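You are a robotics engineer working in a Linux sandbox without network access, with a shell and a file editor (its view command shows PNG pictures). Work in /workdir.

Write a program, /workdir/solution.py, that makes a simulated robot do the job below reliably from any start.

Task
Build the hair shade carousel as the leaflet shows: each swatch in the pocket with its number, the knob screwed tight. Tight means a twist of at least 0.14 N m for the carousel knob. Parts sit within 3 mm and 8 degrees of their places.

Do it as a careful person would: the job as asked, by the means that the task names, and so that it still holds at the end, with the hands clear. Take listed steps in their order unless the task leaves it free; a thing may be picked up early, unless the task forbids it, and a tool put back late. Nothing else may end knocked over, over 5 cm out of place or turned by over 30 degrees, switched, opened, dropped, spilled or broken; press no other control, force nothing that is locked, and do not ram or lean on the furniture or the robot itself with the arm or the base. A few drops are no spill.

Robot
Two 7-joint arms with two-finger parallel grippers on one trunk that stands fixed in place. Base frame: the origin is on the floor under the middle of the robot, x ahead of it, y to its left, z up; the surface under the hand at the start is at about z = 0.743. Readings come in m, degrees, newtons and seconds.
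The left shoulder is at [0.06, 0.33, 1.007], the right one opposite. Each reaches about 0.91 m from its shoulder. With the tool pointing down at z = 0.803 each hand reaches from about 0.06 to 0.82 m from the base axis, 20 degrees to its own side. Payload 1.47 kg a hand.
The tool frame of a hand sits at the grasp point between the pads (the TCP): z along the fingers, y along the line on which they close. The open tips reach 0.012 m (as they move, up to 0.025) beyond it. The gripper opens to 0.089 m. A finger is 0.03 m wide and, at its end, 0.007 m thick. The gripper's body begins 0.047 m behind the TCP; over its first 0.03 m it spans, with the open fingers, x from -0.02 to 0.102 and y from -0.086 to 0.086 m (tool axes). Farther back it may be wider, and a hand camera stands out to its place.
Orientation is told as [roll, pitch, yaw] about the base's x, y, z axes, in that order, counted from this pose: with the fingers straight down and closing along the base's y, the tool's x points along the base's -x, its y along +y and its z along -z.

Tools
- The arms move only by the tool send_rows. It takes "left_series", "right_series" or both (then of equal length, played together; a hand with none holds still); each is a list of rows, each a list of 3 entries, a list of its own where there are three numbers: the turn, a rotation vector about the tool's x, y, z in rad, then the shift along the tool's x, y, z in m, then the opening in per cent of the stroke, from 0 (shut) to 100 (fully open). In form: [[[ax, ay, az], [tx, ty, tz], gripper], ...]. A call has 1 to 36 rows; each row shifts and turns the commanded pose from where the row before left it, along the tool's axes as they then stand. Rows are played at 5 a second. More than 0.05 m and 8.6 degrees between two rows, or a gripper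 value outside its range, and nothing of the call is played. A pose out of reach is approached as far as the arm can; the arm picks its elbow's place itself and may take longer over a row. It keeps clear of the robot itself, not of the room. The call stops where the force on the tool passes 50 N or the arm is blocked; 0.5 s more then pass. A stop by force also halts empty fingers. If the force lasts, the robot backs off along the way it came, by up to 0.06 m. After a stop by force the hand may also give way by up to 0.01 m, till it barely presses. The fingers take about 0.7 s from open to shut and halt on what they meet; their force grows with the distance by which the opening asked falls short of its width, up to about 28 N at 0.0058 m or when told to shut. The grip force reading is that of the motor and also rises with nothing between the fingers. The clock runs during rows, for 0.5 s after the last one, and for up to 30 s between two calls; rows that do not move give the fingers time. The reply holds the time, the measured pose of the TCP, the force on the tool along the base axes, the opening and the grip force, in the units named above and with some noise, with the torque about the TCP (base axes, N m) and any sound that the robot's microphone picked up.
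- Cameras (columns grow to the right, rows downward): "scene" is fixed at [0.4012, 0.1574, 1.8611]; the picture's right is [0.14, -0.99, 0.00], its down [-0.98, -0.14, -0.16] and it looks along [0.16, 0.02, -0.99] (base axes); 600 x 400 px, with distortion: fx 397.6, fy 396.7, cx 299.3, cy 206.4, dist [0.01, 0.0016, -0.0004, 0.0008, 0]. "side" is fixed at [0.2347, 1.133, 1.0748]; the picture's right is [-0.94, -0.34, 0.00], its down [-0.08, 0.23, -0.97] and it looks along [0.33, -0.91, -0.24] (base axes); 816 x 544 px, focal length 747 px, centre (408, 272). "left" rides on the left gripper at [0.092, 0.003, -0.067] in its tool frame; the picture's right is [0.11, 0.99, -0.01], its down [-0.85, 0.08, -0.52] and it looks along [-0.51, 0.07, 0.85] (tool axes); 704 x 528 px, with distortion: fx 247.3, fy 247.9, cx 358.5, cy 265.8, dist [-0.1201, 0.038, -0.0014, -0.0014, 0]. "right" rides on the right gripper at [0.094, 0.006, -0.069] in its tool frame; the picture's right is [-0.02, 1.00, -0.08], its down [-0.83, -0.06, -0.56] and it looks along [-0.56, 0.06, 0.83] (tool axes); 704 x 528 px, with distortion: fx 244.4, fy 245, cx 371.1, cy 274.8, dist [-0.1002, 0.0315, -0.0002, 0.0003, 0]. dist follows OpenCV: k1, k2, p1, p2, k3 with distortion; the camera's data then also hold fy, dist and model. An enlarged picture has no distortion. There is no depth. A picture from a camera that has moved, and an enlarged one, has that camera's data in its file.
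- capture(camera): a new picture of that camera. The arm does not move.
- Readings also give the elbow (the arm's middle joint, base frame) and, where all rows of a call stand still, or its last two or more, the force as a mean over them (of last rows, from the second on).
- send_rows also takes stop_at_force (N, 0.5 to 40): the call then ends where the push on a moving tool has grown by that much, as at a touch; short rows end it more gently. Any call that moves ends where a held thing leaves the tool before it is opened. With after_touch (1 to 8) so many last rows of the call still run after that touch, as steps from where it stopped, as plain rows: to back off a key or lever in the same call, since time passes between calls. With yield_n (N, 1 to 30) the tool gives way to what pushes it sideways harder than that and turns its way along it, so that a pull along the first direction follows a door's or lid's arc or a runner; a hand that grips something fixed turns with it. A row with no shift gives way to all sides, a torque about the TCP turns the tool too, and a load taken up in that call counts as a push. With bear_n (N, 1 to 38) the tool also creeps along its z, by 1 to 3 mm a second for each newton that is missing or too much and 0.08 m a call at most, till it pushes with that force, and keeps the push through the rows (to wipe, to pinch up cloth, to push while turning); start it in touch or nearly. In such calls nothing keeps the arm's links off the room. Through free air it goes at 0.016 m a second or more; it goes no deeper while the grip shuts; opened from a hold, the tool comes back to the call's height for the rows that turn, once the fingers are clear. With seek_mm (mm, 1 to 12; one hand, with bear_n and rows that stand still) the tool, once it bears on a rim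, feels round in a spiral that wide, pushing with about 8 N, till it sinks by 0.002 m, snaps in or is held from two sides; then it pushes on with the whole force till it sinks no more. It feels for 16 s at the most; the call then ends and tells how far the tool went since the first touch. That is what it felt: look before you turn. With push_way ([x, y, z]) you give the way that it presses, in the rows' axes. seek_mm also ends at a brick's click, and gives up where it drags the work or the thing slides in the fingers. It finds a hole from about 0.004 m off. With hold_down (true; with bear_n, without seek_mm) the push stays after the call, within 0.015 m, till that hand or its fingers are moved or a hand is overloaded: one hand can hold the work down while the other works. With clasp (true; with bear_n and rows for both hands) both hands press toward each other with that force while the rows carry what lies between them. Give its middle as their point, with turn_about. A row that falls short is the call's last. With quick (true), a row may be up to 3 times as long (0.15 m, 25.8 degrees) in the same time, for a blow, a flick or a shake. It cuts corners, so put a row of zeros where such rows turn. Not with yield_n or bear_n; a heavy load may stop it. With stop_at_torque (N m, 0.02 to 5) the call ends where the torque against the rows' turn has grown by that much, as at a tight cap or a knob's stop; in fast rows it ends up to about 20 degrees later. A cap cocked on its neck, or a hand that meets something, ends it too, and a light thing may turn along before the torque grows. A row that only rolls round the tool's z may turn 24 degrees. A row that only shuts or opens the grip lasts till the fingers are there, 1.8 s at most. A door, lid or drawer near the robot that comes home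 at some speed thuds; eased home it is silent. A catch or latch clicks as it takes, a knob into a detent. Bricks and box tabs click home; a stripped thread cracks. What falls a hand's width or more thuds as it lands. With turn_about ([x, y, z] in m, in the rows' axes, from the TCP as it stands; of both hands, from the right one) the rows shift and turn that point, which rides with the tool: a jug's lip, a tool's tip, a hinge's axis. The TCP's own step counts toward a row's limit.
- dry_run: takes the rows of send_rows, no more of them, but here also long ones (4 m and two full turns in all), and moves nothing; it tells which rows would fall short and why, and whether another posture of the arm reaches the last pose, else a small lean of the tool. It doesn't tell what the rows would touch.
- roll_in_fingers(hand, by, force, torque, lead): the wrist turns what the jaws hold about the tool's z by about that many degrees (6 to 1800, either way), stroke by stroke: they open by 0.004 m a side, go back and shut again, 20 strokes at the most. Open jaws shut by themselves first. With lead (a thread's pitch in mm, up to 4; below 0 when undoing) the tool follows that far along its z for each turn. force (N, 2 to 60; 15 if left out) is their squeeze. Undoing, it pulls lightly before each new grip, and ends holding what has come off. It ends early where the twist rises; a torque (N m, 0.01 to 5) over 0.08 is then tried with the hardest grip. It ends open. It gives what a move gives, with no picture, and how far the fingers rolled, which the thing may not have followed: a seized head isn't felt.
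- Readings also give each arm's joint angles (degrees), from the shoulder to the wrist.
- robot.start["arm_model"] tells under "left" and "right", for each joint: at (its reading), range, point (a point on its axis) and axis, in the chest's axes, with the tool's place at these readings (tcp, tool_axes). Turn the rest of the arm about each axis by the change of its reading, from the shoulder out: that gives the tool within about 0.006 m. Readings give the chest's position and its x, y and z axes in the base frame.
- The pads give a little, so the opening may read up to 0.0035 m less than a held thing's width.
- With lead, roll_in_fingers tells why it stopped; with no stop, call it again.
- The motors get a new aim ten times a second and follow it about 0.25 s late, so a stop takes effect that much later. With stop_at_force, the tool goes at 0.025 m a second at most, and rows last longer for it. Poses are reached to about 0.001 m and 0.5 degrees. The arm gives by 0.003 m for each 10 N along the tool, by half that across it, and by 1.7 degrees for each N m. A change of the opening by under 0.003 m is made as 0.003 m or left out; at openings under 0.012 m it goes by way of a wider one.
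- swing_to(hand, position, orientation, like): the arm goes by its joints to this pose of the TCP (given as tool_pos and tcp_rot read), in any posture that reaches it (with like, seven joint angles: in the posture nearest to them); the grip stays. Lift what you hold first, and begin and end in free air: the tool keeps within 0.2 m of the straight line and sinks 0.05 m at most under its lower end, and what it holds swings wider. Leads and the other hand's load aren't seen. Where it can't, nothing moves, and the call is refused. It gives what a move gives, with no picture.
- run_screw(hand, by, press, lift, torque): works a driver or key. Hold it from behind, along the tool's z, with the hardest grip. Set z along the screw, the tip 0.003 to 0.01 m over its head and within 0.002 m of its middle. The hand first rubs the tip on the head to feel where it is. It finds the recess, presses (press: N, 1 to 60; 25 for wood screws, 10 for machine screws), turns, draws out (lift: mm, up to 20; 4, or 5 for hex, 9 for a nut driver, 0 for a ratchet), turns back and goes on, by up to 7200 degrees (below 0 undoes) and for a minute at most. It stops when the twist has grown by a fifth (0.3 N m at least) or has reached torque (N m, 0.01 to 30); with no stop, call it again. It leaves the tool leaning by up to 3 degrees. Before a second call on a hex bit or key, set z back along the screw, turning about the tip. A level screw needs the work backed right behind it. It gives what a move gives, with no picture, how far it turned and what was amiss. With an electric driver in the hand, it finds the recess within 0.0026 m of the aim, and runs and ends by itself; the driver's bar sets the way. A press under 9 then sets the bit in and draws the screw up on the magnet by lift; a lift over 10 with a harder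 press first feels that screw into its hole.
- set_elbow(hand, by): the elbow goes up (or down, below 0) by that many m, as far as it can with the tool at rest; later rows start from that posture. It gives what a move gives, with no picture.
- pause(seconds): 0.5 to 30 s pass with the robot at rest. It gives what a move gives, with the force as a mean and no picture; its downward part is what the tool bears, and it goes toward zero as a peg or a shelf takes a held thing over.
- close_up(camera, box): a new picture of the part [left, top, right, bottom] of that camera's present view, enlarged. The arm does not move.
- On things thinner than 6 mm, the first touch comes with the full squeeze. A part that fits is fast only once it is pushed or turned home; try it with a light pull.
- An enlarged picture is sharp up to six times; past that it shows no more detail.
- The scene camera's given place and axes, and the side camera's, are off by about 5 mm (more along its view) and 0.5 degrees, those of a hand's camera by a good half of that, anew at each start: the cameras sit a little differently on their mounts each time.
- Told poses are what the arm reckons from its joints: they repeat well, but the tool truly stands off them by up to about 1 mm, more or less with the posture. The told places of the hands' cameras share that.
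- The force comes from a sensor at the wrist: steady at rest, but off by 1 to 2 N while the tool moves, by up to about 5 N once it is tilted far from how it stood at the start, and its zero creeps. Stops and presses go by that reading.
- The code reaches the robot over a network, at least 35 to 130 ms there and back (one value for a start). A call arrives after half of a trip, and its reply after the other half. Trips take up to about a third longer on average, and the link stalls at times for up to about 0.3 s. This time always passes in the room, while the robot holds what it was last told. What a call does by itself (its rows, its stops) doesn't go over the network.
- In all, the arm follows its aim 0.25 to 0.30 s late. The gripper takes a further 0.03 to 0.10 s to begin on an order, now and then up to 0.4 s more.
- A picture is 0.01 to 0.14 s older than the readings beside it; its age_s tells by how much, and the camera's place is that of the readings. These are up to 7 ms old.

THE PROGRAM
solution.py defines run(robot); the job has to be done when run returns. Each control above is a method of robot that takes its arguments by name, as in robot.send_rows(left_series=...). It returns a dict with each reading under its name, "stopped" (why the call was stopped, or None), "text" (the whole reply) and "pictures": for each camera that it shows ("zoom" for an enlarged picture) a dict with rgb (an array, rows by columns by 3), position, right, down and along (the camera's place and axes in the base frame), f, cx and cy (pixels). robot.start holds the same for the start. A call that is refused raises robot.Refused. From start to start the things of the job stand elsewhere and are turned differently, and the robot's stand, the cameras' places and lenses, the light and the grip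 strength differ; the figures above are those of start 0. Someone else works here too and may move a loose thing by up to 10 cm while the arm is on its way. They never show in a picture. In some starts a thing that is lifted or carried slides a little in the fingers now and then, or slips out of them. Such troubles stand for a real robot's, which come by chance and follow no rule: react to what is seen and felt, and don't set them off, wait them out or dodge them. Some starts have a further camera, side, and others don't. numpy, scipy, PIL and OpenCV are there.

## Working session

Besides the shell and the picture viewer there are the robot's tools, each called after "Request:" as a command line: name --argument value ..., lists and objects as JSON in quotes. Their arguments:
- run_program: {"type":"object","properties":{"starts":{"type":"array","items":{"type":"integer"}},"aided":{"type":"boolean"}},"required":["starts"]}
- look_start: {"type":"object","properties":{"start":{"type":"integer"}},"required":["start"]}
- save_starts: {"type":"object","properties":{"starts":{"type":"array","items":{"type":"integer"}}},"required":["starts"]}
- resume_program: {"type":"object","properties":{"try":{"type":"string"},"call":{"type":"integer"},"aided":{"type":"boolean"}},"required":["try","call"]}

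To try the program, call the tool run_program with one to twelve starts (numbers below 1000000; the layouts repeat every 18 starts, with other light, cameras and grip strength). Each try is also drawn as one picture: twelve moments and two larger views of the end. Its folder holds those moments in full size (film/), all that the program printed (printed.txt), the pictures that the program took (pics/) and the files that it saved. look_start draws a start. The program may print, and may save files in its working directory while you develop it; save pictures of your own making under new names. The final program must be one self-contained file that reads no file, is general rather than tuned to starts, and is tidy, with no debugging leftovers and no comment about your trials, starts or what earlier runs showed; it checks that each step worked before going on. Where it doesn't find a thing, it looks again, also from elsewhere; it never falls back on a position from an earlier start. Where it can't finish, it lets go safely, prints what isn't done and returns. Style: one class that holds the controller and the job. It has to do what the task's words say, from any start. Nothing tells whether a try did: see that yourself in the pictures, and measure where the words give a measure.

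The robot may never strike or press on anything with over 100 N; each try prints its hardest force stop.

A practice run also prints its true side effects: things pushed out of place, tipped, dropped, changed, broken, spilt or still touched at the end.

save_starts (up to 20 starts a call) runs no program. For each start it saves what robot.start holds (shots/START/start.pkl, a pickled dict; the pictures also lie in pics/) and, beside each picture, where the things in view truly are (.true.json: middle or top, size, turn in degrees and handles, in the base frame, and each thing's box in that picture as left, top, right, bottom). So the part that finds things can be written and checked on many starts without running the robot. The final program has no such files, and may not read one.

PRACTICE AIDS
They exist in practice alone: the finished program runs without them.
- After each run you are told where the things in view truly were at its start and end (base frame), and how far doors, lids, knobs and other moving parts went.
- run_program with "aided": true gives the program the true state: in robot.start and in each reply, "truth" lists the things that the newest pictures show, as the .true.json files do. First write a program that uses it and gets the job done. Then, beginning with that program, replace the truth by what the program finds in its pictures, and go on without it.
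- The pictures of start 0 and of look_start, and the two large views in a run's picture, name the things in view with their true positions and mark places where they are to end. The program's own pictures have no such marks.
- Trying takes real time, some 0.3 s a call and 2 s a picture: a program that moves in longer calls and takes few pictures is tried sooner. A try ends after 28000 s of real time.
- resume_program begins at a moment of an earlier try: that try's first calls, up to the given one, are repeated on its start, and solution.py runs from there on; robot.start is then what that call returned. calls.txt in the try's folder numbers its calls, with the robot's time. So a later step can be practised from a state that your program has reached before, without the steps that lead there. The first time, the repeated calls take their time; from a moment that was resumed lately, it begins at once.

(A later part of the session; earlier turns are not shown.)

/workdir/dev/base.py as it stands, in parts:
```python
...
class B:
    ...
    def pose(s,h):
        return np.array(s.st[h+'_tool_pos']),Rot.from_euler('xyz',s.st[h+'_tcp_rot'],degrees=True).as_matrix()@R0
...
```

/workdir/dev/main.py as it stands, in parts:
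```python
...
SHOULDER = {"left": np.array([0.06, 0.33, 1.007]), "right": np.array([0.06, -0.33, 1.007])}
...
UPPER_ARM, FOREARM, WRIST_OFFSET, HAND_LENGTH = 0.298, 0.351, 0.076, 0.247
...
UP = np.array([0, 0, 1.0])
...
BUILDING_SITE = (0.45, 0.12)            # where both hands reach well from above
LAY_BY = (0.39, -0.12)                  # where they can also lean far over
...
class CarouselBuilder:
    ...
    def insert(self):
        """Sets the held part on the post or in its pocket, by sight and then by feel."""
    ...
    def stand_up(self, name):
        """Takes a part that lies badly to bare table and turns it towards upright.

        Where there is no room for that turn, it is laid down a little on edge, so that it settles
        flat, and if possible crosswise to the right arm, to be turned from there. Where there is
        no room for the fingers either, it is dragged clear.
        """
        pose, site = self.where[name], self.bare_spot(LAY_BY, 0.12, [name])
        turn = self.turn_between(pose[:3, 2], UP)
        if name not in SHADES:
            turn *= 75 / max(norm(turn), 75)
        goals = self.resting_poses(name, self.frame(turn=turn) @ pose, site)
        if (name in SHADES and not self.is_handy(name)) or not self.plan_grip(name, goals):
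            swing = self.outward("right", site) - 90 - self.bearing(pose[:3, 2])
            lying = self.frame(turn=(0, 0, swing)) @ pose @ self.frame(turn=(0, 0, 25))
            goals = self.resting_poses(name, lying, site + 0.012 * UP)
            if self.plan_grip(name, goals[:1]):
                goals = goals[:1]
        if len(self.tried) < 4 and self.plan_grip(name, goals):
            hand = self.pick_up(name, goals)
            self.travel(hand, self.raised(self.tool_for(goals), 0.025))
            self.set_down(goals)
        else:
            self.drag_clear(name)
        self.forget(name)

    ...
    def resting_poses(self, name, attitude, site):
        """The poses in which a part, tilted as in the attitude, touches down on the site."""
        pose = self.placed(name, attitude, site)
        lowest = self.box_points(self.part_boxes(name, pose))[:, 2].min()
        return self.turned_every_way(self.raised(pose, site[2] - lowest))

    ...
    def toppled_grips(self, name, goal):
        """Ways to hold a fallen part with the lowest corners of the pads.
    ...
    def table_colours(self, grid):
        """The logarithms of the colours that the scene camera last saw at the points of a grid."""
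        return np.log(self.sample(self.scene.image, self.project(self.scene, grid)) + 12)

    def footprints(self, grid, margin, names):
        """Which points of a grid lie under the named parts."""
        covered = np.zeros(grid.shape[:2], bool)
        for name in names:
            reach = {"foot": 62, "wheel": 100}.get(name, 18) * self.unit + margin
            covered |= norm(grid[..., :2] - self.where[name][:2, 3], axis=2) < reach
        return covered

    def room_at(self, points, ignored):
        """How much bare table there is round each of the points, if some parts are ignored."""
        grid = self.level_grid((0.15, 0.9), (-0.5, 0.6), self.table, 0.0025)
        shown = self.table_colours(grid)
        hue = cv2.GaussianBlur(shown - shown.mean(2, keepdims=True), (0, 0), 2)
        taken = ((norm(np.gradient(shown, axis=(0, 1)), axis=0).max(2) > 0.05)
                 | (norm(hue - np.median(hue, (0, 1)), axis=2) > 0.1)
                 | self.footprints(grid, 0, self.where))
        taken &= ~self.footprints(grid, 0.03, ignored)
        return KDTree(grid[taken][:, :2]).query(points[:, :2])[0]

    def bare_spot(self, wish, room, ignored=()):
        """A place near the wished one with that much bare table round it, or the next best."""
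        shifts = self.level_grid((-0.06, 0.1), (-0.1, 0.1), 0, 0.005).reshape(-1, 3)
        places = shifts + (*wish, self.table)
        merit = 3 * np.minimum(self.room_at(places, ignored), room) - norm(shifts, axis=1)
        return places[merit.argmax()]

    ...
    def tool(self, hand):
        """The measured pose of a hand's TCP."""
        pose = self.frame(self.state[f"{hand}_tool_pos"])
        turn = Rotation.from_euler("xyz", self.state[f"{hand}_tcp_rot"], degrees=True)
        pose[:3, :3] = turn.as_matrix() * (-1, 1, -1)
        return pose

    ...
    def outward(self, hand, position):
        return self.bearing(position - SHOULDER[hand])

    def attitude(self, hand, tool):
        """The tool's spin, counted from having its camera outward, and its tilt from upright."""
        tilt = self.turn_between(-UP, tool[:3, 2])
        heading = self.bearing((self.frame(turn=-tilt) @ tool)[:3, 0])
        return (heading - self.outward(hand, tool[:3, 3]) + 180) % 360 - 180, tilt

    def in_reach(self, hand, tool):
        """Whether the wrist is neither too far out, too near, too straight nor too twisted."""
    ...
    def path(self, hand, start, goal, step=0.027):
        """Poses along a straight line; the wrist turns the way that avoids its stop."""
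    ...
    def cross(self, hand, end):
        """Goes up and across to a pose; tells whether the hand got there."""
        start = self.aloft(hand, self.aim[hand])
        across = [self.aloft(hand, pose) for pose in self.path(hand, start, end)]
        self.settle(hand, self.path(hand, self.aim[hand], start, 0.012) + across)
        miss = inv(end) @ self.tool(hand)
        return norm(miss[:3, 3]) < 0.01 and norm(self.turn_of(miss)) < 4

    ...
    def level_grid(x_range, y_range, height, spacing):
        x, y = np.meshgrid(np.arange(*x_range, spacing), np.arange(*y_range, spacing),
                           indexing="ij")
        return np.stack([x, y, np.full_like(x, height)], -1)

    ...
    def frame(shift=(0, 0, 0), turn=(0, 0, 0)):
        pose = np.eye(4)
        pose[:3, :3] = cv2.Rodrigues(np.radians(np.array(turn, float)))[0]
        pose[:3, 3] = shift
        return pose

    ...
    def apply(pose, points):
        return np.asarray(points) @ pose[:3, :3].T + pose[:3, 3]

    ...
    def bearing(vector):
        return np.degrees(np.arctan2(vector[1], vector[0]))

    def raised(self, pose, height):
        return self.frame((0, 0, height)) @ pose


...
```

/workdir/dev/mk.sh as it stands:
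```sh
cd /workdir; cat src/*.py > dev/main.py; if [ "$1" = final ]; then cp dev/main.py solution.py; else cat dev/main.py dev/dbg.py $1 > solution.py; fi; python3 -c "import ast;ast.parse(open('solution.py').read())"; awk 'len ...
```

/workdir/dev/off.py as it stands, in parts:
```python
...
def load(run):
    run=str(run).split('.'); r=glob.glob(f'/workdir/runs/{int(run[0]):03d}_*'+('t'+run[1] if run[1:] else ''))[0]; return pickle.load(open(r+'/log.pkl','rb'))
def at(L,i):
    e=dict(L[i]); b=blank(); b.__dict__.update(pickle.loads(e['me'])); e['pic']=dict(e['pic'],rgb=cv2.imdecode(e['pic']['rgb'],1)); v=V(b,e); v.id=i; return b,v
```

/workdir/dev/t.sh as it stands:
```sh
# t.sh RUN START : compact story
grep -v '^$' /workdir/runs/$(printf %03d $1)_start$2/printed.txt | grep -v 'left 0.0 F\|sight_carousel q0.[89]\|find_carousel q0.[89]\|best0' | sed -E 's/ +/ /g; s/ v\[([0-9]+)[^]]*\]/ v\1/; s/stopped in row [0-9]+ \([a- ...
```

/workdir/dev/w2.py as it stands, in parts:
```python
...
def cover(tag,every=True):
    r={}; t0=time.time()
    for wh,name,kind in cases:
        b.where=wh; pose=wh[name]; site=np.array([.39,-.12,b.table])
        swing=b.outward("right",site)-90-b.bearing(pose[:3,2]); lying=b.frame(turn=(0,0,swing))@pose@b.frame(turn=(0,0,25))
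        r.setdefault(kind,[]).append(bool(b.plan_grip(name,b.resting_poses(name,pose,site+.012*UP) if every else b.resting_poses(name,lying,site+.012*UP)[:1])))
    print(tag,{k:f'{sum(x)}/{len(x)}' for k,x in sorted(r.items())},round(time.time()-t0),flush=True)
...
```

```bash
cd /workdir; sh dev/t.sh 39 42 | head -40; cat dev/x_drop4.py; cat dev/s.sh; sh dev/mk.sh dev/x_drop4.py
```

```text
STEP locate 5.6 call 5 t 1157.0 cpu 2
 fit 5.6 v2 survey_labels q0.98 [427.3 89.8 788.2] tilt 88.0 ERR [-1.9 -0.7 0.7] ttilt 88
STEP install 5.6 call 25 t 1220.4 cpu 28
 plan 5.6 left spin 0 lean 15 [ 0. 30.4 2.7]
 stop 34  the held thing left the tool; the commanded pose is now the 
Setback: swatch 5.6 slipped out of the fingers
 fit 5.6 v12 survey_labels q0.91 [440. 89.5 790.2] tilt 87.4 ERR [-4.6 -1.7 3.1] ttilt 88
 plan 5.6 right spin 111 lean 15 [ 0.1 29.6 82.9]
 lower 71 left 6.7 F [-1.8, 1.3, 1.6] w 0.0067
 fit 5.6 v20 survey_labels q0.89 [ 329.3 -109.5 742.4] tilt 92.0 ERR [0.3 0.6 0.9] ttilt 92
 fit 5.6 v21 best1 q0.94 [ 328.9 -108.6 741.5] tilt 91.8 ERR [0.6 0.7 0.1] ttilt 92
 plan 5.6 left spin -85 lean 42 [-23.9 0.1 73.2]
 lower 95 left 2.6 F [1.5, 4.9, -1.0] w 0.0325
 fit 5.6 v26 sight_load q1.00 [390.6 191.9 874.5] tilt 1.4 ERR [-0.2 0.3 1.3] ttilt 1
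 fit 5.6 v29 look_again q1.00 [389.3 191.3 777.2] tilt 0.1 ERR [-0.7 0.4 1. ] ttilt 0
STEP install 6.4 call 110 t 1482.4 cpu 92
 plan 6.4 right spin -8 lean 0 [ 7. 0. 66.1]
 fit 6.4 v30 look_again q1.00 [ 663.9 -169.9 740. ] tilt 0.3 ERR [ 1. -0. -0.2] ttilt 0
 fit 6.4 v31 sight_load q1.00 [352.1 159.2 879.4] tilt 0.6 ERR [-0. -0.2 0.1] ttilt 0
 SLID 6.4 [ 0.1 0.3 -3.3] [ 0.4 -0.1 -0.3]
 fit 6.4 v34 look_again q0.99 [353. 160.4 776.1] tilt 0.4 ERR [ 0.1 -0.9 -0.1] ttilt 0
STEP install 7.3 call 132 t 1531.8 cpu 95
 plan 7.3 right spin -6 lean 0 [ 7. 0. 66.1]
 fit 7.3 v35 look_again q0.97 [646.5 -70.3 739.8] tilt 0.3 ERR [ 0.6 0.5 -0.4] ttilt 0
 fit 7.3 v36 sight_load q1.00 [349.2 112.5 875.4] tilt 0.0 ERR [ 1.2 -0.5 0.2] ttilt 0
 fit 7.3 v39 look_again q1.00 [348.2 112.8 776.1] tilt 0.2 ERR [ 0.4 -0.3 -0.2] ttilt 0
STEP install 8.1 call 154 t 1574.3 cpu 98
 plan 8.1 right spin -11 lean 0 [ 7. 0. 66.1]
 fit 8.1 v40 look_again q0.99 [ 734.6 -168. 739.8] tilt 0.3 ERR [ 0.7 -0.1 -0.5] ttilt 0
 fit 8.1 v41 sight_load q1.00 [378.3 74.1 872.6] tilt 0.9 ERR [1. 1. 0.3] ttilt 1
 fit 8.1 v44 look_again q1.00 [378.4 75.6 776.4] tilt 0.3 ERR [0.6 0.7 0.2] ttilt 0
STEP install 10.2 call 175 t 1616.7 cpu 101
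 plan 10.2 right spin -30 lean 0 [-7. 0. 66.1]
 fit 10.2 v45 look_again q0.92 [527.1 -49.2 739.7] tilt 0.2 ERR [ 0.3 -0.2 -0.5] ttilt 0
 fit 10.2 v46 sight_load q1.00 [427.2 69.7 876.2] tilt 0.1 ERR [ 0.3 0.7 -0.1] ttilt 0
 fit 10.2 v49 look_again q0.99 [426.9 70.5 776.4] tilt 0.3 ERR [-0.1 0.7 0.2] ttilt 0
STEP inspect call 196 t 1657.9 cpu 104
 fit 4.5 v51 inspect q1.00 [438.8 185.8 776.6] tilt 0.0 ERR [-0.2 -0.2 0.4] ttilt 0
 fit 7.3 v51 inspect q0.95 [348.3 112.3 775.9] tilt 0.1 ERR [ 0.3 0.4 -0.3] ttilt 0
 fit 10.2 v51 inspect q0.83 [427.7 69.7 776.6] tilt 0.2 ERR [ 0.7 -0.2 0.4] ttilt 0
def _go(b):
    global _LIM
    _LIM=300
    g=np.random.default_rng(int(abs(b.lens['scene'].pose[0,3])*1e6))
    for n in g.choice(SHADES,3,replace=False): _DROP[str(n)]=[round(g.uniform(.72,1),2)]
    print(_DROP)
    b.build()
# s.sh RUN : setbacks of every start of a run
for d in /workdir/runs/$(printf %03d $1)_*; do echo "== $d pics $(ls $d/pics/*.png 2>/dev/null | wc -l)"; grep -E 'STEP|Setback|Not done|is built|ABORT|CRASH|Error|!!|left the tool' $d/printed.txt | awk '/^STEP/{s=$0;next}{if(s){print s;s=""};print}' | cut -c1-${2:-130} | uniq -c | sed 's/^ *1 //'; done
1753 dev/main.py
```

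Request:
run_program --starts '[43,44,46,47,49]' --aided true

```text
start 43: the program ran to its end; ended at 3385 s after 886 calls; force stops 0; side effects: shade on the floor; picture: runs/040_start43/film.png
truly, at the start (base frame, m): carousel foot middle [0.667, 0.147, 0.782], turned -52.0 degrees; bearing ring middle [0.52, 0.503, 0.749], turned -152.0 degrees; shade wheel middle [0.672, 0.48, 0.761], turned 142.0 degrees; black hair swatch middle [0.658, -0.061, 0.787], turned -99.0 degrees; brown hair swatch middle [0.574, -0.166, 0.787], turned -77.0 degrees; purple hair swatch middle [0.78, -0.121, 0.787], turned 101.0 degrees; red hair swatch middle [0.567, -0.023, 0.787], turned 100.0 degrees; orange hair swatch middle [0.793, -0.177, 0.787], turned 75.0 degrees; gold hair swatch middle [0.74, -0.053, 0.787], turned -86.0 degrees; beige hair swatch middle [0.662, -0.17, 0.787], turned -79.0 degrees; cream hair swatch middle [0.731, -0.168, 0.787], turned 98.0 degrees; carousel knob middle [0.569, 0.38, 0.755], turned 72.0 degrees; carousel tray middle [0.641, 0.475, 0.745], turned -74.0 degrees
truly, at the end (base frame, m): carousel foot middle [0.396, 0.095, 0.782], turned -82.0 degrees; bearing ring middle [0.395, 0.096, 0.77], turned 140.0 degrees; shade wheel middle [0.396, 0.095, 0.793], turned 104.0 degrees; black hair swatch middle [0.459, 0.111, 0.825], turned -76.0 degrees; brown hair swatch middle [0.429, 0.152, 0.825], turned -31.0 degrees; purple hair swatch middle [0.379, 0.158, 0.825], turned -166.0 degrees; red hair swatch middle [0.45, 0.469, 0.004], turned 9.0 degrees; orange hair swatch middle [0.793, -0.177, 0.787], turned 75.0 degrees; gold hair swatch middle [0.74, -0.053, 0.787], turned -86.0 degrees; beige hair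 swatch middle [0.662, -0.17, 0.787], turned -79.0 degrees; cream hair swatch middle [0.731, -0.168, 0.787], turned 98.0 degrees; carousel knob middle [0.396, 0.095, 0.824], turned -58.0 degrees; carousel tray middle [0.641, 0.475, 0.745], turned -74.0 degrees

start 44: the program ran to its end; ended at 3579 s after 1223 calls; force stops 0; side effects: none; picture: runs/040_start44/film.png
truly, at the start (base frame, m): carousel foot middle [0.661, 0.29, 0.785], turned 96.0 degrees; bearing ring middle [0.533, 0.625, 0.755], turned 61.0 degrees; shade wheel middle [0.671, 0.689, 0.767], turned -119.0 degrees; black hair swatch middle [0.591, 0.029, 0.79], turned 55.0 degrees; brown hair swatch middle [0.556, 0.094, 0.79], turned 62.0 degrees; purple hair swatch middle [0.552, -0.046, 0.79], turned -115.0 degrees; red hair swatch middle [0.68, 0.019, 0.79], turned -105.0 degrees; orange hair swatch middle [0.71, -0.008, 0.79], turned -131.0 degrees; gold hair swatch middle [0.686, -0.136, 0.79], turned 75.0 degrees; beige hair swatch middle [0.501, 0.008, 0.79], turned 47.0 degrees; cream hair swatch middle [0.629, -0.037, 0.79], turned -109.0 degrees; carousel knob middle [0.585, 0.536, 0.761], turned -66.0 degrees; swatch tray middle [0.625, -0.01, 0.755], turned -116.0 degrees
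truly, at the end (base frame, m): carousel foot middle [0.386, 0.181, 0.785], turned 93.0 degrees; bearing ring middle [0.386, 0.18, 0.774], turned 7.0 degrees; shade wheel middle [0.386, 0.18, 0.795], turned -167.0 degrees; black hair swatch middle [0.373, 0.239, 0.824], turned 13.0 degrees; brown hair swatch middle [0.335, 0.212, 0.824], turned 58.0 degrees; purple hair swatch middle [0.328, 0.167, 0.824], turned -77.0 degrees; red hair swatch middle [0.354, 0.13, 0.824], turned -32.0 degrees; orange hair swatch middle [0.399, 0.122, 0.824], turned 13.0 degrees; gold hair swatch middle [0.437, 0.148, 0.824], turned 58.0 degrees; beige hair swatch middle [0.445, 0.193, 0.824], turned 103.0 degrees; cream hair swatch middle [0.418, 0.231, 0.824], turned 148.0 degrees; carousel knob middle [0.386, 0.181, 0.823], turned -83.0 degrees

start 46: the program ran to its end; ended at 3288 s after 966 calls; force stops 0; side effects: shade was dropped, not set down; picture: runs/040_start46/film.png
truly, at the start (base frame, m): carousel foot middle [0.61, 0.131, 0.782], turned 33.0 degrees; bearing ring middle [0.626, 0.594, 0.754], turned 68.0 degrees; shade wheel middle [0.732, 0.532, 0.765], turned 39.0 degrees; black hair swatch middle [0.59, -0.076, 0.787], turned -113.0 degrees; brown hair swatch middle [0.693, -0.142, 0.787], turned -90.0 degrees; purple hair swatch middle [0.513, -0.052, 0.787], turned 90.0 degrees; red hair swatch middle [0.583, -0.173, 0.787], turned -110.0 degrees; orange hair swatch middle [0.539, -0.137, 0.787], turned 76.0 degrees; gold hair swatch middle [0.621, -0.169, 0.787], turned 86.0 degrees; beige hair swatch middle [0.666, -0.092, 0.787], turned 85.0 degrees; cream hair swatch middle [0.71, -0.219, 0.787], turned -88.0 degrees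; carousel knob middle [0.551, 0.496, 0.759], turned 29.0 degrees; swatch tray middle [0.621, -0.131, 0.753], turned -97.0 degrees
truly, at the end (base frame, m): carousel foot middle [0.45, 0.12, 0.782], turned 32.0 degrees; bearing ring middle [0.45, 0.12, 0.771], turned 37.0 degrees; shade wheel middle [0.45, 0.12, 0.792], turned 0.0 degrees; black hair swatch middle [0.491, 0.035, 0.749], turned -78.0 degrees; brown hair swatch middle [0.49, 0.079, 0.819], turned -135.0 degrees; purple hair swatch middle [0.507, 0.12, 0.819], turned -90.0 degrees; red hair swatch middle [0.491, 0.16, 0.819], turned -45.0 degrees; orange hair swatch middle [0.45, 0.177, 0.819], turned 180.0 degrees; gold hair swatch middle [0.41, 0.161, 0.819], turned 45.0 degrees; beige hair swatch middle [0.393, 0.121, 0.819], turned 90.0 degrees; cream hair swatch middle [0.409, 0.079, 0.819], turned -45.0 degrees; carousel knob middle [0.45, 0.12, 0.819], turned -23.0 degrees; swatch tray middle [0.621, -0.131, 0.753], turned -97.0 degrees

start 47: the program ran to its end; ended at 1904 s after 671 calls; force stops 0; side effects: none; picture: runs/040_start47/film.png
truly, at the start (base frame, m): carousel foot middle [0.664, 0.099, 0.777], turned -38.0 degrees; bearing ring middle [0.594, 0.479, 0.747], turned 24.0 degrees; shade wheel middle [0.714, 0.415, 0.759], turned 137.0 degrees; black hair swatch middle [0.722, -0.159, 0.782], turned -91.0 degrees; brown hair swatch middle [0.678, -0.122, 0.782], turned 77.0 degrees; purple hair swatch middle [0.605, -0.164, 0.782], turned -89.0 degrees; red hair swatch middle [0.556, -0.189, 0.782], turned 88.0 degrees; orange hair swatch middle [0.727, -0.275, 0.782], turned -100.0 degrees; gold hair swatch middle [0.588, -0.217, 0.782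], turned 68.0 degrees; beige hair swatch middle [0.668, -0.219, 0.782], turned 87.0 degrees; cream hair swatch middle [0.529, -0.091, 0.782], turned -106.0 degrees; carousel knob middle [0.542, 0.387, 0.753], turned -42.0 degrees; swatch tray middle [0.642, -0.17, 0.747], turned -93.0 degrees
truly, at the end (base frame, m): carousel foot middle [0.449, 0.121, 0.777], turned -39.0 degrees; bearing ring middle [0.449, 0.122, 0.766], turned -13.0 degrees; shade wheel middle [0.449, 0.121, 0.787], turned 104.0 degrees; black hair swatch middle [0.507, 0.136, 0.817], turned -76.0 degrees; brown hair swatch middle [0.479, 0.174, 0.817], turned -31.0 degrees; purple hair swatch middle [0.434, 0.18, 0.817], turned -166.0 degrees; red hair swatch middle [0.397, 0.153, 0.817], turned 59.0 degrees; orange hair swatch middle [0.39, 0.107, 0.817], turned -76.0 degrees; gold hair swatch middle [0.418, 0.069, 0.817], turned 149.0 degrees; beige hair swatch middle [0.463, 0.063, 0.817], turned -166.0 degrees; cream hair swatch middle [0.501, 0.091, 0.817], turned 59.0 degrees; carousel knob middle [0.449, 0.121, 0.816], turned 127.0 degrees

start 49: the program ran to its end; ended at 1803 s after 663 calls; force stops 0; side effects: none; picture: runs/040_start49/film.png
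truly, at the start (base frame, m): carousel foot middle [0.595, 0.255, 0.775], turned 130.0 degrees; bearing ring middle [0.451, 0.591, 0.742], turned 88.0 degrees; shade wheel middle [0.612, 0.555, 0.755], turned 156.0 degrees; black hair swatch middle [0.781, -0.1, 0.781], turned -95.0 degrees; brown hair swatch middle [0.684, 0.051, 0.781], turned -75.0 degrees; purple hair swatch middle [0.547, 0.014, 0.781], turned 92.0 degrees; red hair swatch middle [0.622, -0.018, 0.781], turned 97.0 degrees; orange hair swatch middle [0.721, -0.01, 0.781], turned -82.0 degrees; gold hair swatch middle [0.674, -0.049, 0.781], turned -90.0 degrees; beige hair swatch middle [0.552, -0.093, 0.781], turned 100.0 degrees; cream hair swatch middle [0.627, -0.159, 0.781], turned 90.0 degrees; carousel knob middle [0.483, 0.459, 0.748], turned 174.0 degrees; swatch tray middle [0.652, -0.049, 0.742], turned -80.0 degrees
truly, at the end (base frame, m): carousel foot middle [0.419, 0.165, 0.775], turned 98.0 degrees; bearing ring middle [0.419, 0.165, 0.763], turned 29.0 degrees; shade wheel middle [0.419, 0.165, 0.787], turned 103.0 degrees; black hair swatch middle [0.483, 0.181, 0.818], turned 103.0 degrees; brown hair swatch middle [0.454, 0.221, 0.818], turned -32.0 degrees; purple hair swatch middle [0.404, 0.229, 0.818], turned -166.0 degrees; red hair swatch middle [0.363, 0.2, 0.818], turned 58.0 degrees; orange hair swatch middle [0.355, 0.15, 0.818], turned -77.0 degrees; gold hair swatch middle [0.385, 0.109, 0.818], turned -31.0 degrees; beige hair swatch middle [0.435, 0.101, 0.818], turned -167.0 degrees; cream hair swatch middle [0.475, 0.131, 0.818], turned 58.0 degrees; carousel knob middle [0.419, 0.165, 0.818], turned -168.0 degrees; carousel tray middle [0.575, 0.547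, 0.738], turned -79.0 degrees
```

```bash
cd /workdir; sh dev/s.sh 40 100; for s in 43 44 49; do sh dev/t.sh 40 $s | grep -A9 'STEP set_out' | grep fit; done
```

```text
== /workdir/runs/040_start43 pics 310
STEP install 4.5 call 301 t 866.8 cpu 135
  !! 312 heard thud, thud
Setback: swatch 4.5 slipped out of the fingers
STEP install 5.6 call 400 t 1160.0 cpu 180
  !! 411 heard thud, thud
Setback: swatch 5.6 slipped out of the fingers
  !! 458 right hand out of reach, approached as far as the arm can row 9 (row 9: joint 1 at its end 
  !! 679 left hand out of reach, approached as far as the arm can row 8 (row 8: joint 1 at its end (
  !! 815 left hand out of reach, approached as far as the arm can row 9 (row 9: joint 1 at its end (
Setback: swatch 5.6 is nowhere to be seen
STEP install 6.4 call 886 t 3384.9 cpu 1257
ABORT picture limit
== /workdir/runs/040_start44 pics 286
STEP set_out foot call 17 t 78.0 cpu 44
Setback: the foot is not where it was expected
STEP install 6.4 call 348 t 894.9 cpu 139
  !! 367 heard thud
Setback: swatch 6.4 slipped out of the fingers
Setback: the fingers met something on the way to swatch 6.4
      3 Setback: swatch 6.4 has not gone home
  stop 948 stopped in row 18 (right hand): the held thing left the tool; the commanded pose is now t
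Setback: swatch 6.4 slipped out of the fingers
STEP install 8.1 call 1052 t 3041.7 cpu 686
  !! 1063 heard thud
Setback: swatch 8.1 slipped out of the fingers
STEP install 10.2 call 1112 t 3208.5 cpu 731
  !! 1124 heard thud
Setback: swatch 10.2 slipped out of the fingers
Setback: swatch 10.2 has shifted in the fingers
STEP clear_hands call 1222 t 3571.0 cpu 829
The carousel is built; the knob bore a twist of 0.27 N m.
== /workdir/runs/040_start46 pics 307
STEP install 1.0 call 254 t 734.7 cpu 134
Setback: swatch 1.0 slipped out of the fingers
      9 Setback: no hand gets at swatch 1.0
STEP install 4.5 call 507 t 1802.8 cpu 609
  !! 518 heard thud
Setback: swatch 4.5 slipped out of the fingers
STEP install 7.3 call 622 t 2084.6 cpu 654
Setback: swatch 7.3 slipped out of the fingers
  stop 744 stopped in row 10 (left hand): the held thing left the tool; the commanded pose is now th
Setback: swatch 7.3 slipped out of the fingers
STEP install 1.0 call 868 t 2836.9 cpu 852
      5 Setback: no hand gets at swatch 1.0
ABORT picture limit
== /workdir/runs/040_start47 pics 160
STEP install 3.0 call 275 t 760.3 cpu 129
  !! 286 heard thud
Setback: swatch 3.0 slipped out of the fingers
STEP install 4.5 call 392 t 1120.8 cpu 215
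  !! 403 heard thud, thud
Setback: swatch 4.5 slipped out of the fingers
STEP install 10.2 call 567 t 1564.9 cpu 300
  !! 578 heard thud
Setback: swatch 10.2 slipped out of the fingers
STEP clear_hands call 670 t 1896.7 cpu 379
The carousel is built; the knob bore a twist of 0.23 N m.
== /workdir/runs/040_start49 pics 161
STEP screw_on knob call 113 t 298.4 cpu 60
Setback: the knob is not where it was expected
STEP install 1.0 call 261 t 720.8 cpu 139
Setback: swatch 1.0 slipped out of the fingers
STEP install 7.3 call 419 t 1096.2 cpu 188
  !! 430 heard thud, thud
Setback: swatch 7.3 slipped out of the fingers
STEP install 10.2 call 559 t 1497.0 cpu 267
  !! 570 heard thud, thud
Setback: swatch 10.2 slipped out of the fingers
STEP clear_hands call 662 t 1795.2 cpu 338
The carousel is built; the knob bore a twist of 0.23 N m.
 fit foot v13 look_again q0.96 [668.3 147.2 739.5] tilt 0.1 ERR [1.3 0.2 0.3] ttilt 0
 fit foot v14 sight_load q0.97 [399.6 88.8 761.5] tilt 0.4 ERR [ 0.7 -1. 1.2] ttilt 1
 fit ring v21 look_again q1.00 [520.9 503.5 744. ] tilt 0.0 ERR [0.9 0.5 0.5] ttilt 0
 fit ring v22 sight_load q0.97 [397.1 92. 847.5] tilt 1.5 ERR [-0.7 1. -1. ] ttilt 0
 fit foot v12 look_again q0.34 [650.5 281.4 748.2] tilt 0.1 ERR [11.5 59.4 2.1] ttilt 0
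 fit foot v16 look_again q0.97 [639.5 222.1 746.6] tilt 0.2 ERR [0.6 0.1 0.6] ttilt 0
 fit foot v17 sight_load q0.90 [389.7 180. 768.5] tilt 1.0 ERR [1.4 0.2 0.4] ttilt 0
 fit foot v13 look_again q0.95 [596. 255.8 733.2] tilt 0.1 ERR [1.1 0.7 1.1] ttilt 0
 fit foot v14 sight_load q0.92 [421.1 164.2 754.2] tilt 0.6 ERR [0.8 0.5 1.1] ttilt 1
 fit ring v21 look_again q0.98 [451.1 592.6 737.2] tilt 0.0 ERR [0.1 1.6 0.7] ttilt 0
 fit ring v22 sight_load q0.98 [417.8 166.6 844.6] tilt 1.8 ERR [-0. 0.5 0.1] ttilt 0
```

```bash
cd /workdir/dev; cat off.py; cat > r1.py <<'E'
from off import *
out=[]
for r in sys.argv[1:]:
    L,F=load(r); i=[k for k,e in enumerate(L) if e['by']=='look_again'][0]; j=max(k for k in range(i) if L[k]['cam']=='scene')
    _,sc=at(L,j); b,v=at(L,i); b.scene=sc
    grid=b.level_grid((0.15,0.9),(-0.5,0.6),b.table,0.0025); im=(np.exp(b.table_colours(grid))-12).clip(0,255).astype(np.uint8)[...,::-1].copy()
    d=b.room_at(grid.reshape(-1,3),['foot']).reshape(grid.shape[:2]); im[d<1e-4]=im[d<1e-4]*.6+np.array([0,0,100])
    s=b.bare_spot(BUILDING_SITE,.14,['foot']); dd=norm(grid-s,axis=2); im[abs(dd-.1)<.002]=(0,255,0); im[norm(grid[...,:2]-BUILDING_SITE,axis=2)<.006]=(255,0,0)
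    print(r,s); out.append(im[::-1,::-1])
cv2.imwrite('../v/a.png',np.hstack(out))
E
python3 r1.py 40.43 40.44 40.49
```

```text
# offline harness: builds the class without a robot
import sys,pickle,glob,time,numpy as np,cv2
sys.path.insert(0,'/workdir/dev'); from grid import grid
np.set_printoptions(precision=2,suppress=True,linewidth=170)
src=''
for f in sorted(glob.glob('/workdir/src/*.py')):
    src+=open(f).read()
    if f.endswith('0_head.py') and not glob.glob('/workdir/src/1_*'): src+='\nclass CarouselBuilder:\n'
exec(compile(src,'main','exec'))
def blank(k=1):
    b=CarouselBuilder.__new__(CarouselBuilder); b.unit=k/1000; b.mount={}; b.where={}; b.state={}; b.templates=b.number_templates(); b.table=.743; b.load=None; b.fitted=set(); b.tried=[]; b.lens={h:SimpleNamespace(pose=b.frame((.092,.003,-.067))) for h in HANDS}; return b
def V(b,e): b.state=e['st']; return b.view_of(e['cam'],e['pic'])
NM=dict(zip('black brown purple red orange gold beige cream'.split(),SHADES))
def truth(T):
    o={}
    for t in T or []:
        n=t['name'].split(); n=NM.get(n[0]) or n[1]
        if n=='tray': continue
        o[n]=CarouselBuilder.frame([*t['centre'][:2],t['foot_top_z'][0]],(0,0,t['yaw']-90))
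    return o
def draw(b,v,items):
    im=v.image[:,:,::-1].clip(0,255).astype(np.uint8).copy()
    for n,p in items:
        for u in b.project(v,b.apply(p,b.visible_edges(n,p,v)[:,:3])).clip(-999,2000): cv2.circle(im,(int(u[0]*16),int(u[1]*16)),20,(0,255,0),-1,cv2.LINE_AA,4)
    return im
def d(b,p,q): return f"{(p[:3,3]-q[:3,3])*1000} {b.turn_of(p@inv(q))}"
def load(run):
    run=str(run).split('.'); r=glob.glob(f'/workdir/runs/{int(run[0]):03d}_*'+('t'+run[1] if run[1:] else ''))[0]; return pickle.load(open(r+'/log.pkl','rb'))
def at(L,i):
    e=dict(L[i]); b=blank(); b.__dict__.update(pickle.loads(e['me'])); e['pic']=dict(e['pic'],rgb=cv2.imdecode(e['pic']['rgb'],1)); v=V(b,e); v.id=i; return b,v
40.43 [0.45 0.22 0.74]
40.44 [0.39 0.18 0.75]
40.49 [0.43 0.17 0.73]
```

View /workdir/v/a.png

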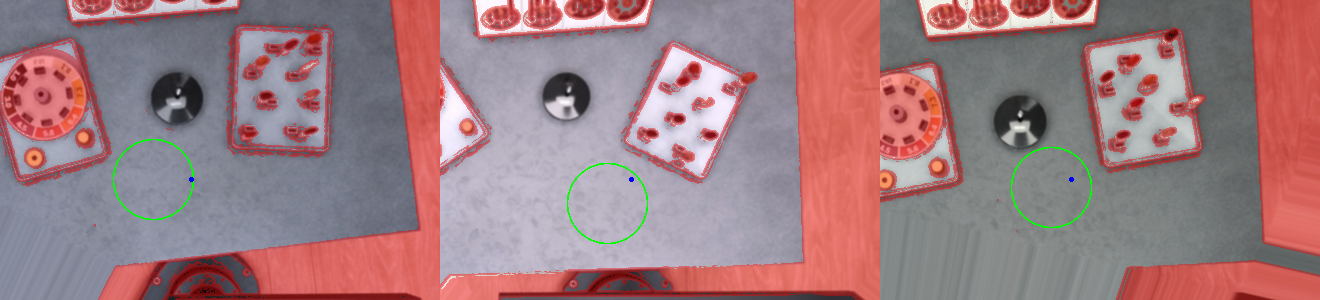

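```bash
cd /workdir; python3 - <<'E'
import sys; sys.path.insert(0,'dev'); from rep import *
rep("""        taken &= ~self.footprints(grid, 0.03, ignored)
""","""        patches = ndimage.label(taken & ~self.footprints(grid, 0.03, ignored), np.ones((3, 3)))[0]
        taken = (patches > 0) & (np.bincount(patches.ravel())[patches] > 10)
""")
E
sh dev/t.sh 40 44 | sed -n '/STEP install 6.4/,/STEP install 7.3/p' | grep -v 'fit [^6]' | grep -v survey_labels | cut -c1-95 | head -70
```

```text
STEP install 6.4 call 348 t 894.9 cpu 139
 plan 6.4 left spin -14 lean 17 [-2. 0. 77.3]
 fit 6.4 v78 look_again q0.98 [711. -7.9 751.8] tilt 0.3 ERR [1.2 0.2 1.4] ttilt 0
 plan 6.4 left spin -14 lean 17 [-2. 0. 77.3]
 fit 6.4 v79 look_again q0.99 [710.7 -8. 752. ] tilt 0.2 ERR [ 0.9 -0. 1.7] ttilt 0
 FORCED DROP 6.4 [521.5 70.9 956.9]
 !! 367 heard thud
Setback: swatch 6.4 slipped out of the fingers
 fit 6.4 v82 best1 q0.93 [604.1 56.1 756.6] tilt 92.4 ERR [-1.3 -0.5 -0. ] ttilt 92
 plan 6.4 right spin -13 lean 0 [-20.4 -0.1 26.2]
 lower 395 left 15.3 F [-0.2, 0.2, 1.5] w 0.0315
Setback: the fingers met something on the way to swatch 6.4
 fit 6.4 v91 best1 q0.91 [604.4 56.3 756.8] tilt 93.4 ERR [-0.9 -0.4 -0.6] ttilt 92
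 plan 6.4 right spin -13 lean 0 [-20.4 -0.3 56.8]
 lower 423 left 4.1 F [-0.7, 0.3, 0.7] w 0.0315
 lower 430 left 7.4 F [0.0, 1.0, 0.6] w 0.0255
 fit 6.4 v99 best1 q0.88 [ 354.8 -125.9 751.4] tilt 92.6 ERR [-0.5 0.2 -0.4] ttilt 92
 plan 6.4 right spin -5 lean 0 [20.4 0.2 26.4]
 lower 451 left 2.3 F [-0.2, 0.3, 0.8] w 0.0312
 lower 458 left 8.1 F [0.1, 1.0, 0.6] w 0.0219
 fit 6.4 v105 best1 q0.89 [ 354. -125.7 751.3] tilt 92.6 ERR [-0.4 -0.1 -0.5] ttilt 92
 plan 6.4 right spin -3 lean 0 [20.4 -0. 26.4]
 lower 479 left 2.7 F [-0.4, 0.4, 0.8] w 0.0315
 lower 486 left 7.3 F [-0.3, 0.7, 0.1] w 0.0219
 fit 6.4 v111 best1 q0.94 [ 353.9 -125.5 751.7] tilt 93.0 ERR [-0.6 0.3 -0.4] ttilt 92
 plan 6.4 right spin -3 lean 0 [20.4 0.1 26. ]
 lower 507 left 2.2 F [-0.7, 0.6, 0.4] w 0.0315
 lower 514 left 6.9 F [-0.4, 0.7, 0.3] w 0.0219
 plan 6.4 right spin -3 lean 0 [20.4 0.2 26.3]
 lower 536 left 2.0 F [-0.7, -0.1, 0.6] w 0.0315
 lower 543 left 8.2 F [-0.2, 0.8, 0.3] w 0.0219
 fit 6.4 v123 best1 q0.92 [ 354.4 -125.4 751.4] tilt 93.7 ERR [ 0.4 0.8 -1.1] ttilt 92
 plan 6.4 right spin -1 lean 0 [20.4 0. 26.3]
 lower 564 left 2.5 F [-1.1, 0.2, 0.8] w 0.0315
 lower 571 left 7.3 F [-0.4, 0.7, 0.6] w 0.0219
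Setback: swatch 6.4 has not gone home
 fit 6.4 v130 best1 q0.87 [ 353.2 -124.7 751.5] tilt 92.4 ERR [-0.4 0.3 -0.2] ttilt 92
 plan 6.4 right spin -3 lean 0 [20.4 0.2 26.4]
 lower 594 left 1.7 F [-1.0, 0.8, 0.8] w 0.0315
 lower 601 left 8.5 F [-0.3, 0.9, 0.4] w 0.0219
 fit 6.4 v136 best1 q0.94 [ 355.5 -125.8 752.1] tilt 92.9 ERR [-0.5 0.3 0.1] ttilt 92
 plan 6.4 right spin -1 lean 0 [-20.4 -0.1 26. ]
 lower 622 left 1.7 F [-0.9, 0.7, 0.4] w 0.0321
 lower 631 left 7.5 F [-0.6, 1.2, 0.8] w 0.0219
 fit 6.4 v142 best1 q0.88 [ 355.5 -128.3 751.5] tilt 92.6 ERR [-0.2 1. -0.3] ttilt 92
 plan 6.4 right spin -3 lean 0 [-20.4 -0. 26.2]
 lower 653 left 2.1 F [-0.4, 0.7, 0.5] w 0.0312
 lower 660 left 7.8 F [-0.1, 1.1, 0.7] w 0.0219
 fit 6.4 v148 best1 q0.88 [ 354.1 -125.8 751.1] tilt 92.6 ERR [-0.5 0.4 -0.7] ttilt 92
 plan 6.4 right spin -3 lean 0 [-20.4 -0. 26.2]
 lower 681 left 2.6 F [-1.0, 0.6, 1.3] w 0.0312
 lower 689 left 7.1 F [0.1, 0.9, 0.4] w 0.0219
 fit 6.4 v154 best1 q0.91 [ 353.1 -125.5 752. ] tilt 94.4 ERR [-0.3 0.5 -1.1] ttilt 92
 plan 6.4 right spin -3 lean 0 [-20.3 -0.2 25.5]
 lower 710 left 2.7 F [-0.6, 0.1, 1.3] w 0.0309
 lower 717 left 5.9 F [0.3, 1.1, 1.3] w 0.0219
 fit 6.4 v160 best1 q0.87 [ 356.2 -126.3 751.3] tilt 92.7 ERR [ 0.1 0.9 -0.6] ttilt 92
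 plan 6.4 right spin -1 lean 0 [20.4 0.3 26.5]
 lower 739 left 2.3 F [-0.6, 0.3, 1.3] w 0.0315
 lower 747 left 7.9 F [-0.3, 1.2, 1.3] w 0.0219
Setback: swatch 6.4 has not gone home
 plan 6.4 right spin -3 lean 0 [20.4 0.3 26.4]
 lower 770 left 2.0 F [-0.2, 1.0, 1.0] w 0.0315
 lower 777 left 8.5 F [0.0, 0.7, 1.8] w 0.0219
 fit 6.4 v173 best1 q0.92 [ 354.2 -125.9 752.2] tilt 92.6 ERR [-0.2 -0.1 0.4] ttilt 92
 plan 6.4 right spin -2 lean 0 [20.4 0.1 26.4]
 lower 799 left 1.3 F [-0.5, 0.6, 1.6] w 0.0315
 lower 806 left 9.3 F [-0.2, 0.8, 1.3] w 0.0219
 fit 6.4 v179 best1 q0.95 [ 352.5 -122.1 751.5] tilt 92.9 ERR [ 0.2 0.7 -0.6] ttilt 92
 plan 6.4 right spin 3 lean 0 [20.4 -0.1 26. ]
```

```bash
cd /workdir/dev; cat > r2.py <<'E'
from off import *
L,F=load('40.44'); j=max(k for k in range(112) if L[k]['cam']=='scene'); _,sc=at(L,j); b,v=at(L,112); b.scene=sc
name='6.4'; pose=[f for f in F if f[0]==name and f[1][0]==111][-1][3]; b.where[name]=pose
site=b.bare_spot(LAY_BY,.12,[name]); print(site,pose[:3,2],b.outward('right',site))
def parts(hand,tool):
    x,y,z=b.apply(inv(tool),SHOULDER[hand]); span=np.hypot(np.hypot(x,y)-WRIST_OFFSET,z+HAND_LENGTH)
    wrist=b.apply(tool,(0,0,-HAND_LENGTH))-SHOULDER[hand]; downward=np.cross(wrist,tool[:3,2])@np.cross(UP,wrist)/norm(wrist[:2])
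    bend=np.arctan2(downward-WRIST_OFFSET,wrist@tool[:3,2])-np.arccos(np.clip((span**2+FOREARM**2-UPPER_ARM**2)/(2*span*FOREARM),-1,1))
    return f"span {span:.2f} bend {bend:.2f} wx {wrist[0]:.2f} spin {b.attitude(hand,tool)[0]:.0f} {b.in_reach(hand,tool)}"
for roll in (25,-25):
  swing=b.outward("right",site)-90-b.bearing(pose[:3,2]); lying=b.frame(turn=(0,0,swing))@pose@b.frame(turn=(0,0,roll)); goal=b.resting_poses(name,lying,site+.012*UP)[0]
  for k,(grip,a) in enumerate(b.toppled_grips(name,goal)):
    if k%11==0 and k<66: e=goal@inv(pose)@grip; print(roll,k//11,parts('right',grip),'|',parts('right',e),'|',parts('right',b.raised(e,.11)))
E
python3 r2.py
```

```text
[ 0.36 -0.14  0.75] [-0.84 -0.53 -0.05] 31.239214888208775
25 0 span 0.20 bend 0.23 wx 0.22 spin 177 False | span 0.18 bend 0.02 wx 0.24 spin -88 False | span 0.20 bend 0.61 wx 0.24 spin -88 False
25 1 span 0.26 bend 0.63 wx 0.27 spin 177 False | span 0.18 bend -0.03 wx 0.21 spin -91 False | span 0.19 bend 0.56 wx 0.21 spin -91 False
25 2 span 0.32 bend 0.99 wx 0.32 spin 177 False | span 0.18 bend 0.03 wx 0.18 spin -93 False | span 0.20 bend 0.62 wx 0.18 spin -93 True
25 3 span 0.39 bend 1.32 wx 0.38 spin 177 False | span 0.21 bend 0.26 wx 0.16 spin -98 False | span 0.22 bend 0.82 wx 0.16 spin -98 True
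25 4 span 0.45 bend 1.58 wx 0.42 spin 177 False | span 0.25 bend 0.58 wx 0.15 spin -102 True | span 0.25 bend 1.09 wx 0.15 spin -102 True
25 5 span 0.48 bend 1.74 wx 0.44 spin 177 False | span 0.28 bend 0.86 wx 0.14 spin -104 True | span 0.28 bend 1.31 wx 0.14 spin -104 True
-25 0 span 0.20 bend 0.23 wx 0.22 spin 177 False | span 0.41 bend 1.33 wx 0.43 spin -92 True | span 0.43 bend 1.62 wx 0.43 spin -92 True
-25 1 span 0.26 bend 0.63 wx 0.27 spin 177 False | span 0.40 bend 1.30 wx 0.40 spin -88 True | span 0.43 bend 1.59 wx 0.40 spin -88 True
-25 2 span 0.32 bend 0.99 wx 0.32 spin 177 False | span 0.40 bend 1.31 wx 0.37 spin -84 True | span 0.43 bend 1.61 wx 0.37 spin -84 True
-25 3 span 0.39 bend 1.32 wx 0.38 spin 177 False | span 0.40 bend 1.37 wx 0.33 spin -82 True | span 0.42 bend 1.66 wx 0.33 spin -82 True
-25 4 span 0.45 bend 1.58 wx 0.42 spin 177 False | span 0.41 bend 1.45 wx 0.29 spin -79 True | span 0.42 bend 1.73 wx 0.29 spin -79 True
-25 5 span 0.48 bend 1.74 wx 0.44 spin 177 False | span 0.41 bend 1.52 wx 0.27 spin -78 True | span 0.41 bend 1.79 wx 0.27 spin -78 True
```

```bash
cd /workdir; python3 - <<'E'
import sys; sys.path.insert(0,'dev'); from rep import *
rep("@ pose @ self.frame(turn=(0, 0, 25))","@ pose @ self.frame(turn=(0, 0, -25))")
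E
cd dev; sed -i 's/turn=(0,0,25)/turn=(0,0,-25)/' w2.py; OMP_NUM_THREADS=1 python3 w2.py "cover('cross',False)"; grep -n "0, 0, 25\|0, 0, -25\|^LAY_BY" src_v*/*.py | cut -c1-150; cd ..; sh dev/t.sh 40 46 | sed -n '/STEP install 1.0/,/STEP install 3.0/p' | head -8 | cut -c1-95;  sh dev/t.sh 40 49 | sed -n '/STEP screw_on/,/STEP cal/p' | head -14 | cut -c1-95
```

```text
cross {'edge_in': '7/12', 'edge_out': '4/4', 'flat_in': '15/29', 'flat_out': '14/14', 'lean_in': '1/1', 'real': '1/1'} 19
src_v2/0_head.py:30:LAY_BY = (0.39, -0.12)                  # where they can also lean far over
src_v2/2_handle.py:95:            goals = self.resting_poses(name, pose @ self.frame(turn=(0, 0, 25)), site + 0.012 * UP)
src_v3/0_head.py:31:LAY_BY = (0.39, -0.12)                  # where they can also lean far over
src_v3/2_handle.py:96:            goals = self.resting_poses(name, pose @ self.frame(turn=(0, 0, 25)), site + 0.012 * UP)
src_v4/0_head.py:31:LAY_BY = (0.39, -0.12)                  # where they can also lean far over
src_v4/2_handle.py:97:            lying = self.frame(turn=(0, 0, swing)) @ pose @ self.frame(turn=(0, 0, 25))
src_v5/0_head.py:31:LAY_BY = (0.39, -0.12)                  # where they can also lean far over
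src_v5/2_handle.py:112:            lying = self.frame(turn=(0, 0, swing)) @ pose @ self.frame(turn=(0, 0, 25))
src_v6/0_head.py:31:LAY_BY = (0.39, -0.12)                  # where they can also lean far over
src_v6/2_handle.py:117:            lying = self.frame(turn=(0, 0, swing)) @ pose @ self.frame(turn=(0, 0, 25))
src_v7/0_head.py:31:LAY_BY = (0.39, -0.12)                  # where they can also lean far over
src_v7/2_handle.py:117:            lying = self.frame(turn=(0, 0, swing)) @ pose @ self.frame(turn=(0, 0, 25))
STEP install 1.0 call 254 t 734.7 cpu 134
 plan 1.0 right spin -47 lean 0 [ 0. 0. 60.3]
 fit 1.0 v54 look_again q0.99 [590.6 -76.8 749.6] tilt 0.3 ERR [ 0.7 -0.8 0.5] ttilt 0
 FORCED DROP 1.0 [459.4 53.1 916. ]
Setback: swatch 1.0 slipped out of the fingers
 fit 1.0 v57 survey_labels q0.00 [405.2 220.8 750.3] tilt 84.0 ERR [-69.4 152.4 5.3] ttilt 92
 fit 1.0 v58 survey_labels q0.93 [454.5 25.5 754.6] tilt 93.4 ERR [-0.5 -1.3 3.4] ttilt 92
Setback: no hand gets at swatch 1.0
STEP screw_on knob call 113 t 298.4 cpu 60
 fit knob v32 best1 q0.99 [482.9 460. 736.1] tilt 0.3 ERR [-0.1 0.9 -0.2] ttilt 0
 plan knob left spin 0 lean 0 [ 0. 0. 28.7]
 fit knob v34 look_again q0.24 [469.2 456. 735.9] tilt 0.0 ERR [-56.8 -30. -0.4] ttilt 0
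Setback: the knob is not where it was expected
 fit knob v37 best1 q0.99 [526.4 486.1 736.2] tilt 0.9 ERR [ 0.5 0.3 -0.1] ttilt 0
 plan knob left spin 0 lean 0 [ 0. 0. 28.7]
 fit knob v39 look_again q0.98 [525.9 485.8 736.2] tilt 0.0 ERR [-0.2 -0.2 -0. ] ttilt 0
 fit knob v40 sight_load q0.92 [419.1 165. 847.1] tilt 0.1 ERR [-0.9 0.1 -0.2] ttilt 0
 lower 153 left 8.2 F [-0.4, 0.6, 0.0] w 0.0336
 fit knob v43 best1 q0.99 [419.5 164.7 813.3] tilt 1.5 ERR [-0.3 -0.1 0.1] ttilt 0
 stop 216  the torque grew by the amount asked; the commanded pose is 
 twist 0.23 steps 8 21.7
 fit knob v45 best1 q0.99 [419.7 165.3 806.4] tilt 0.7 ERR [0.9 0.3 0.1] ttilt 0
```

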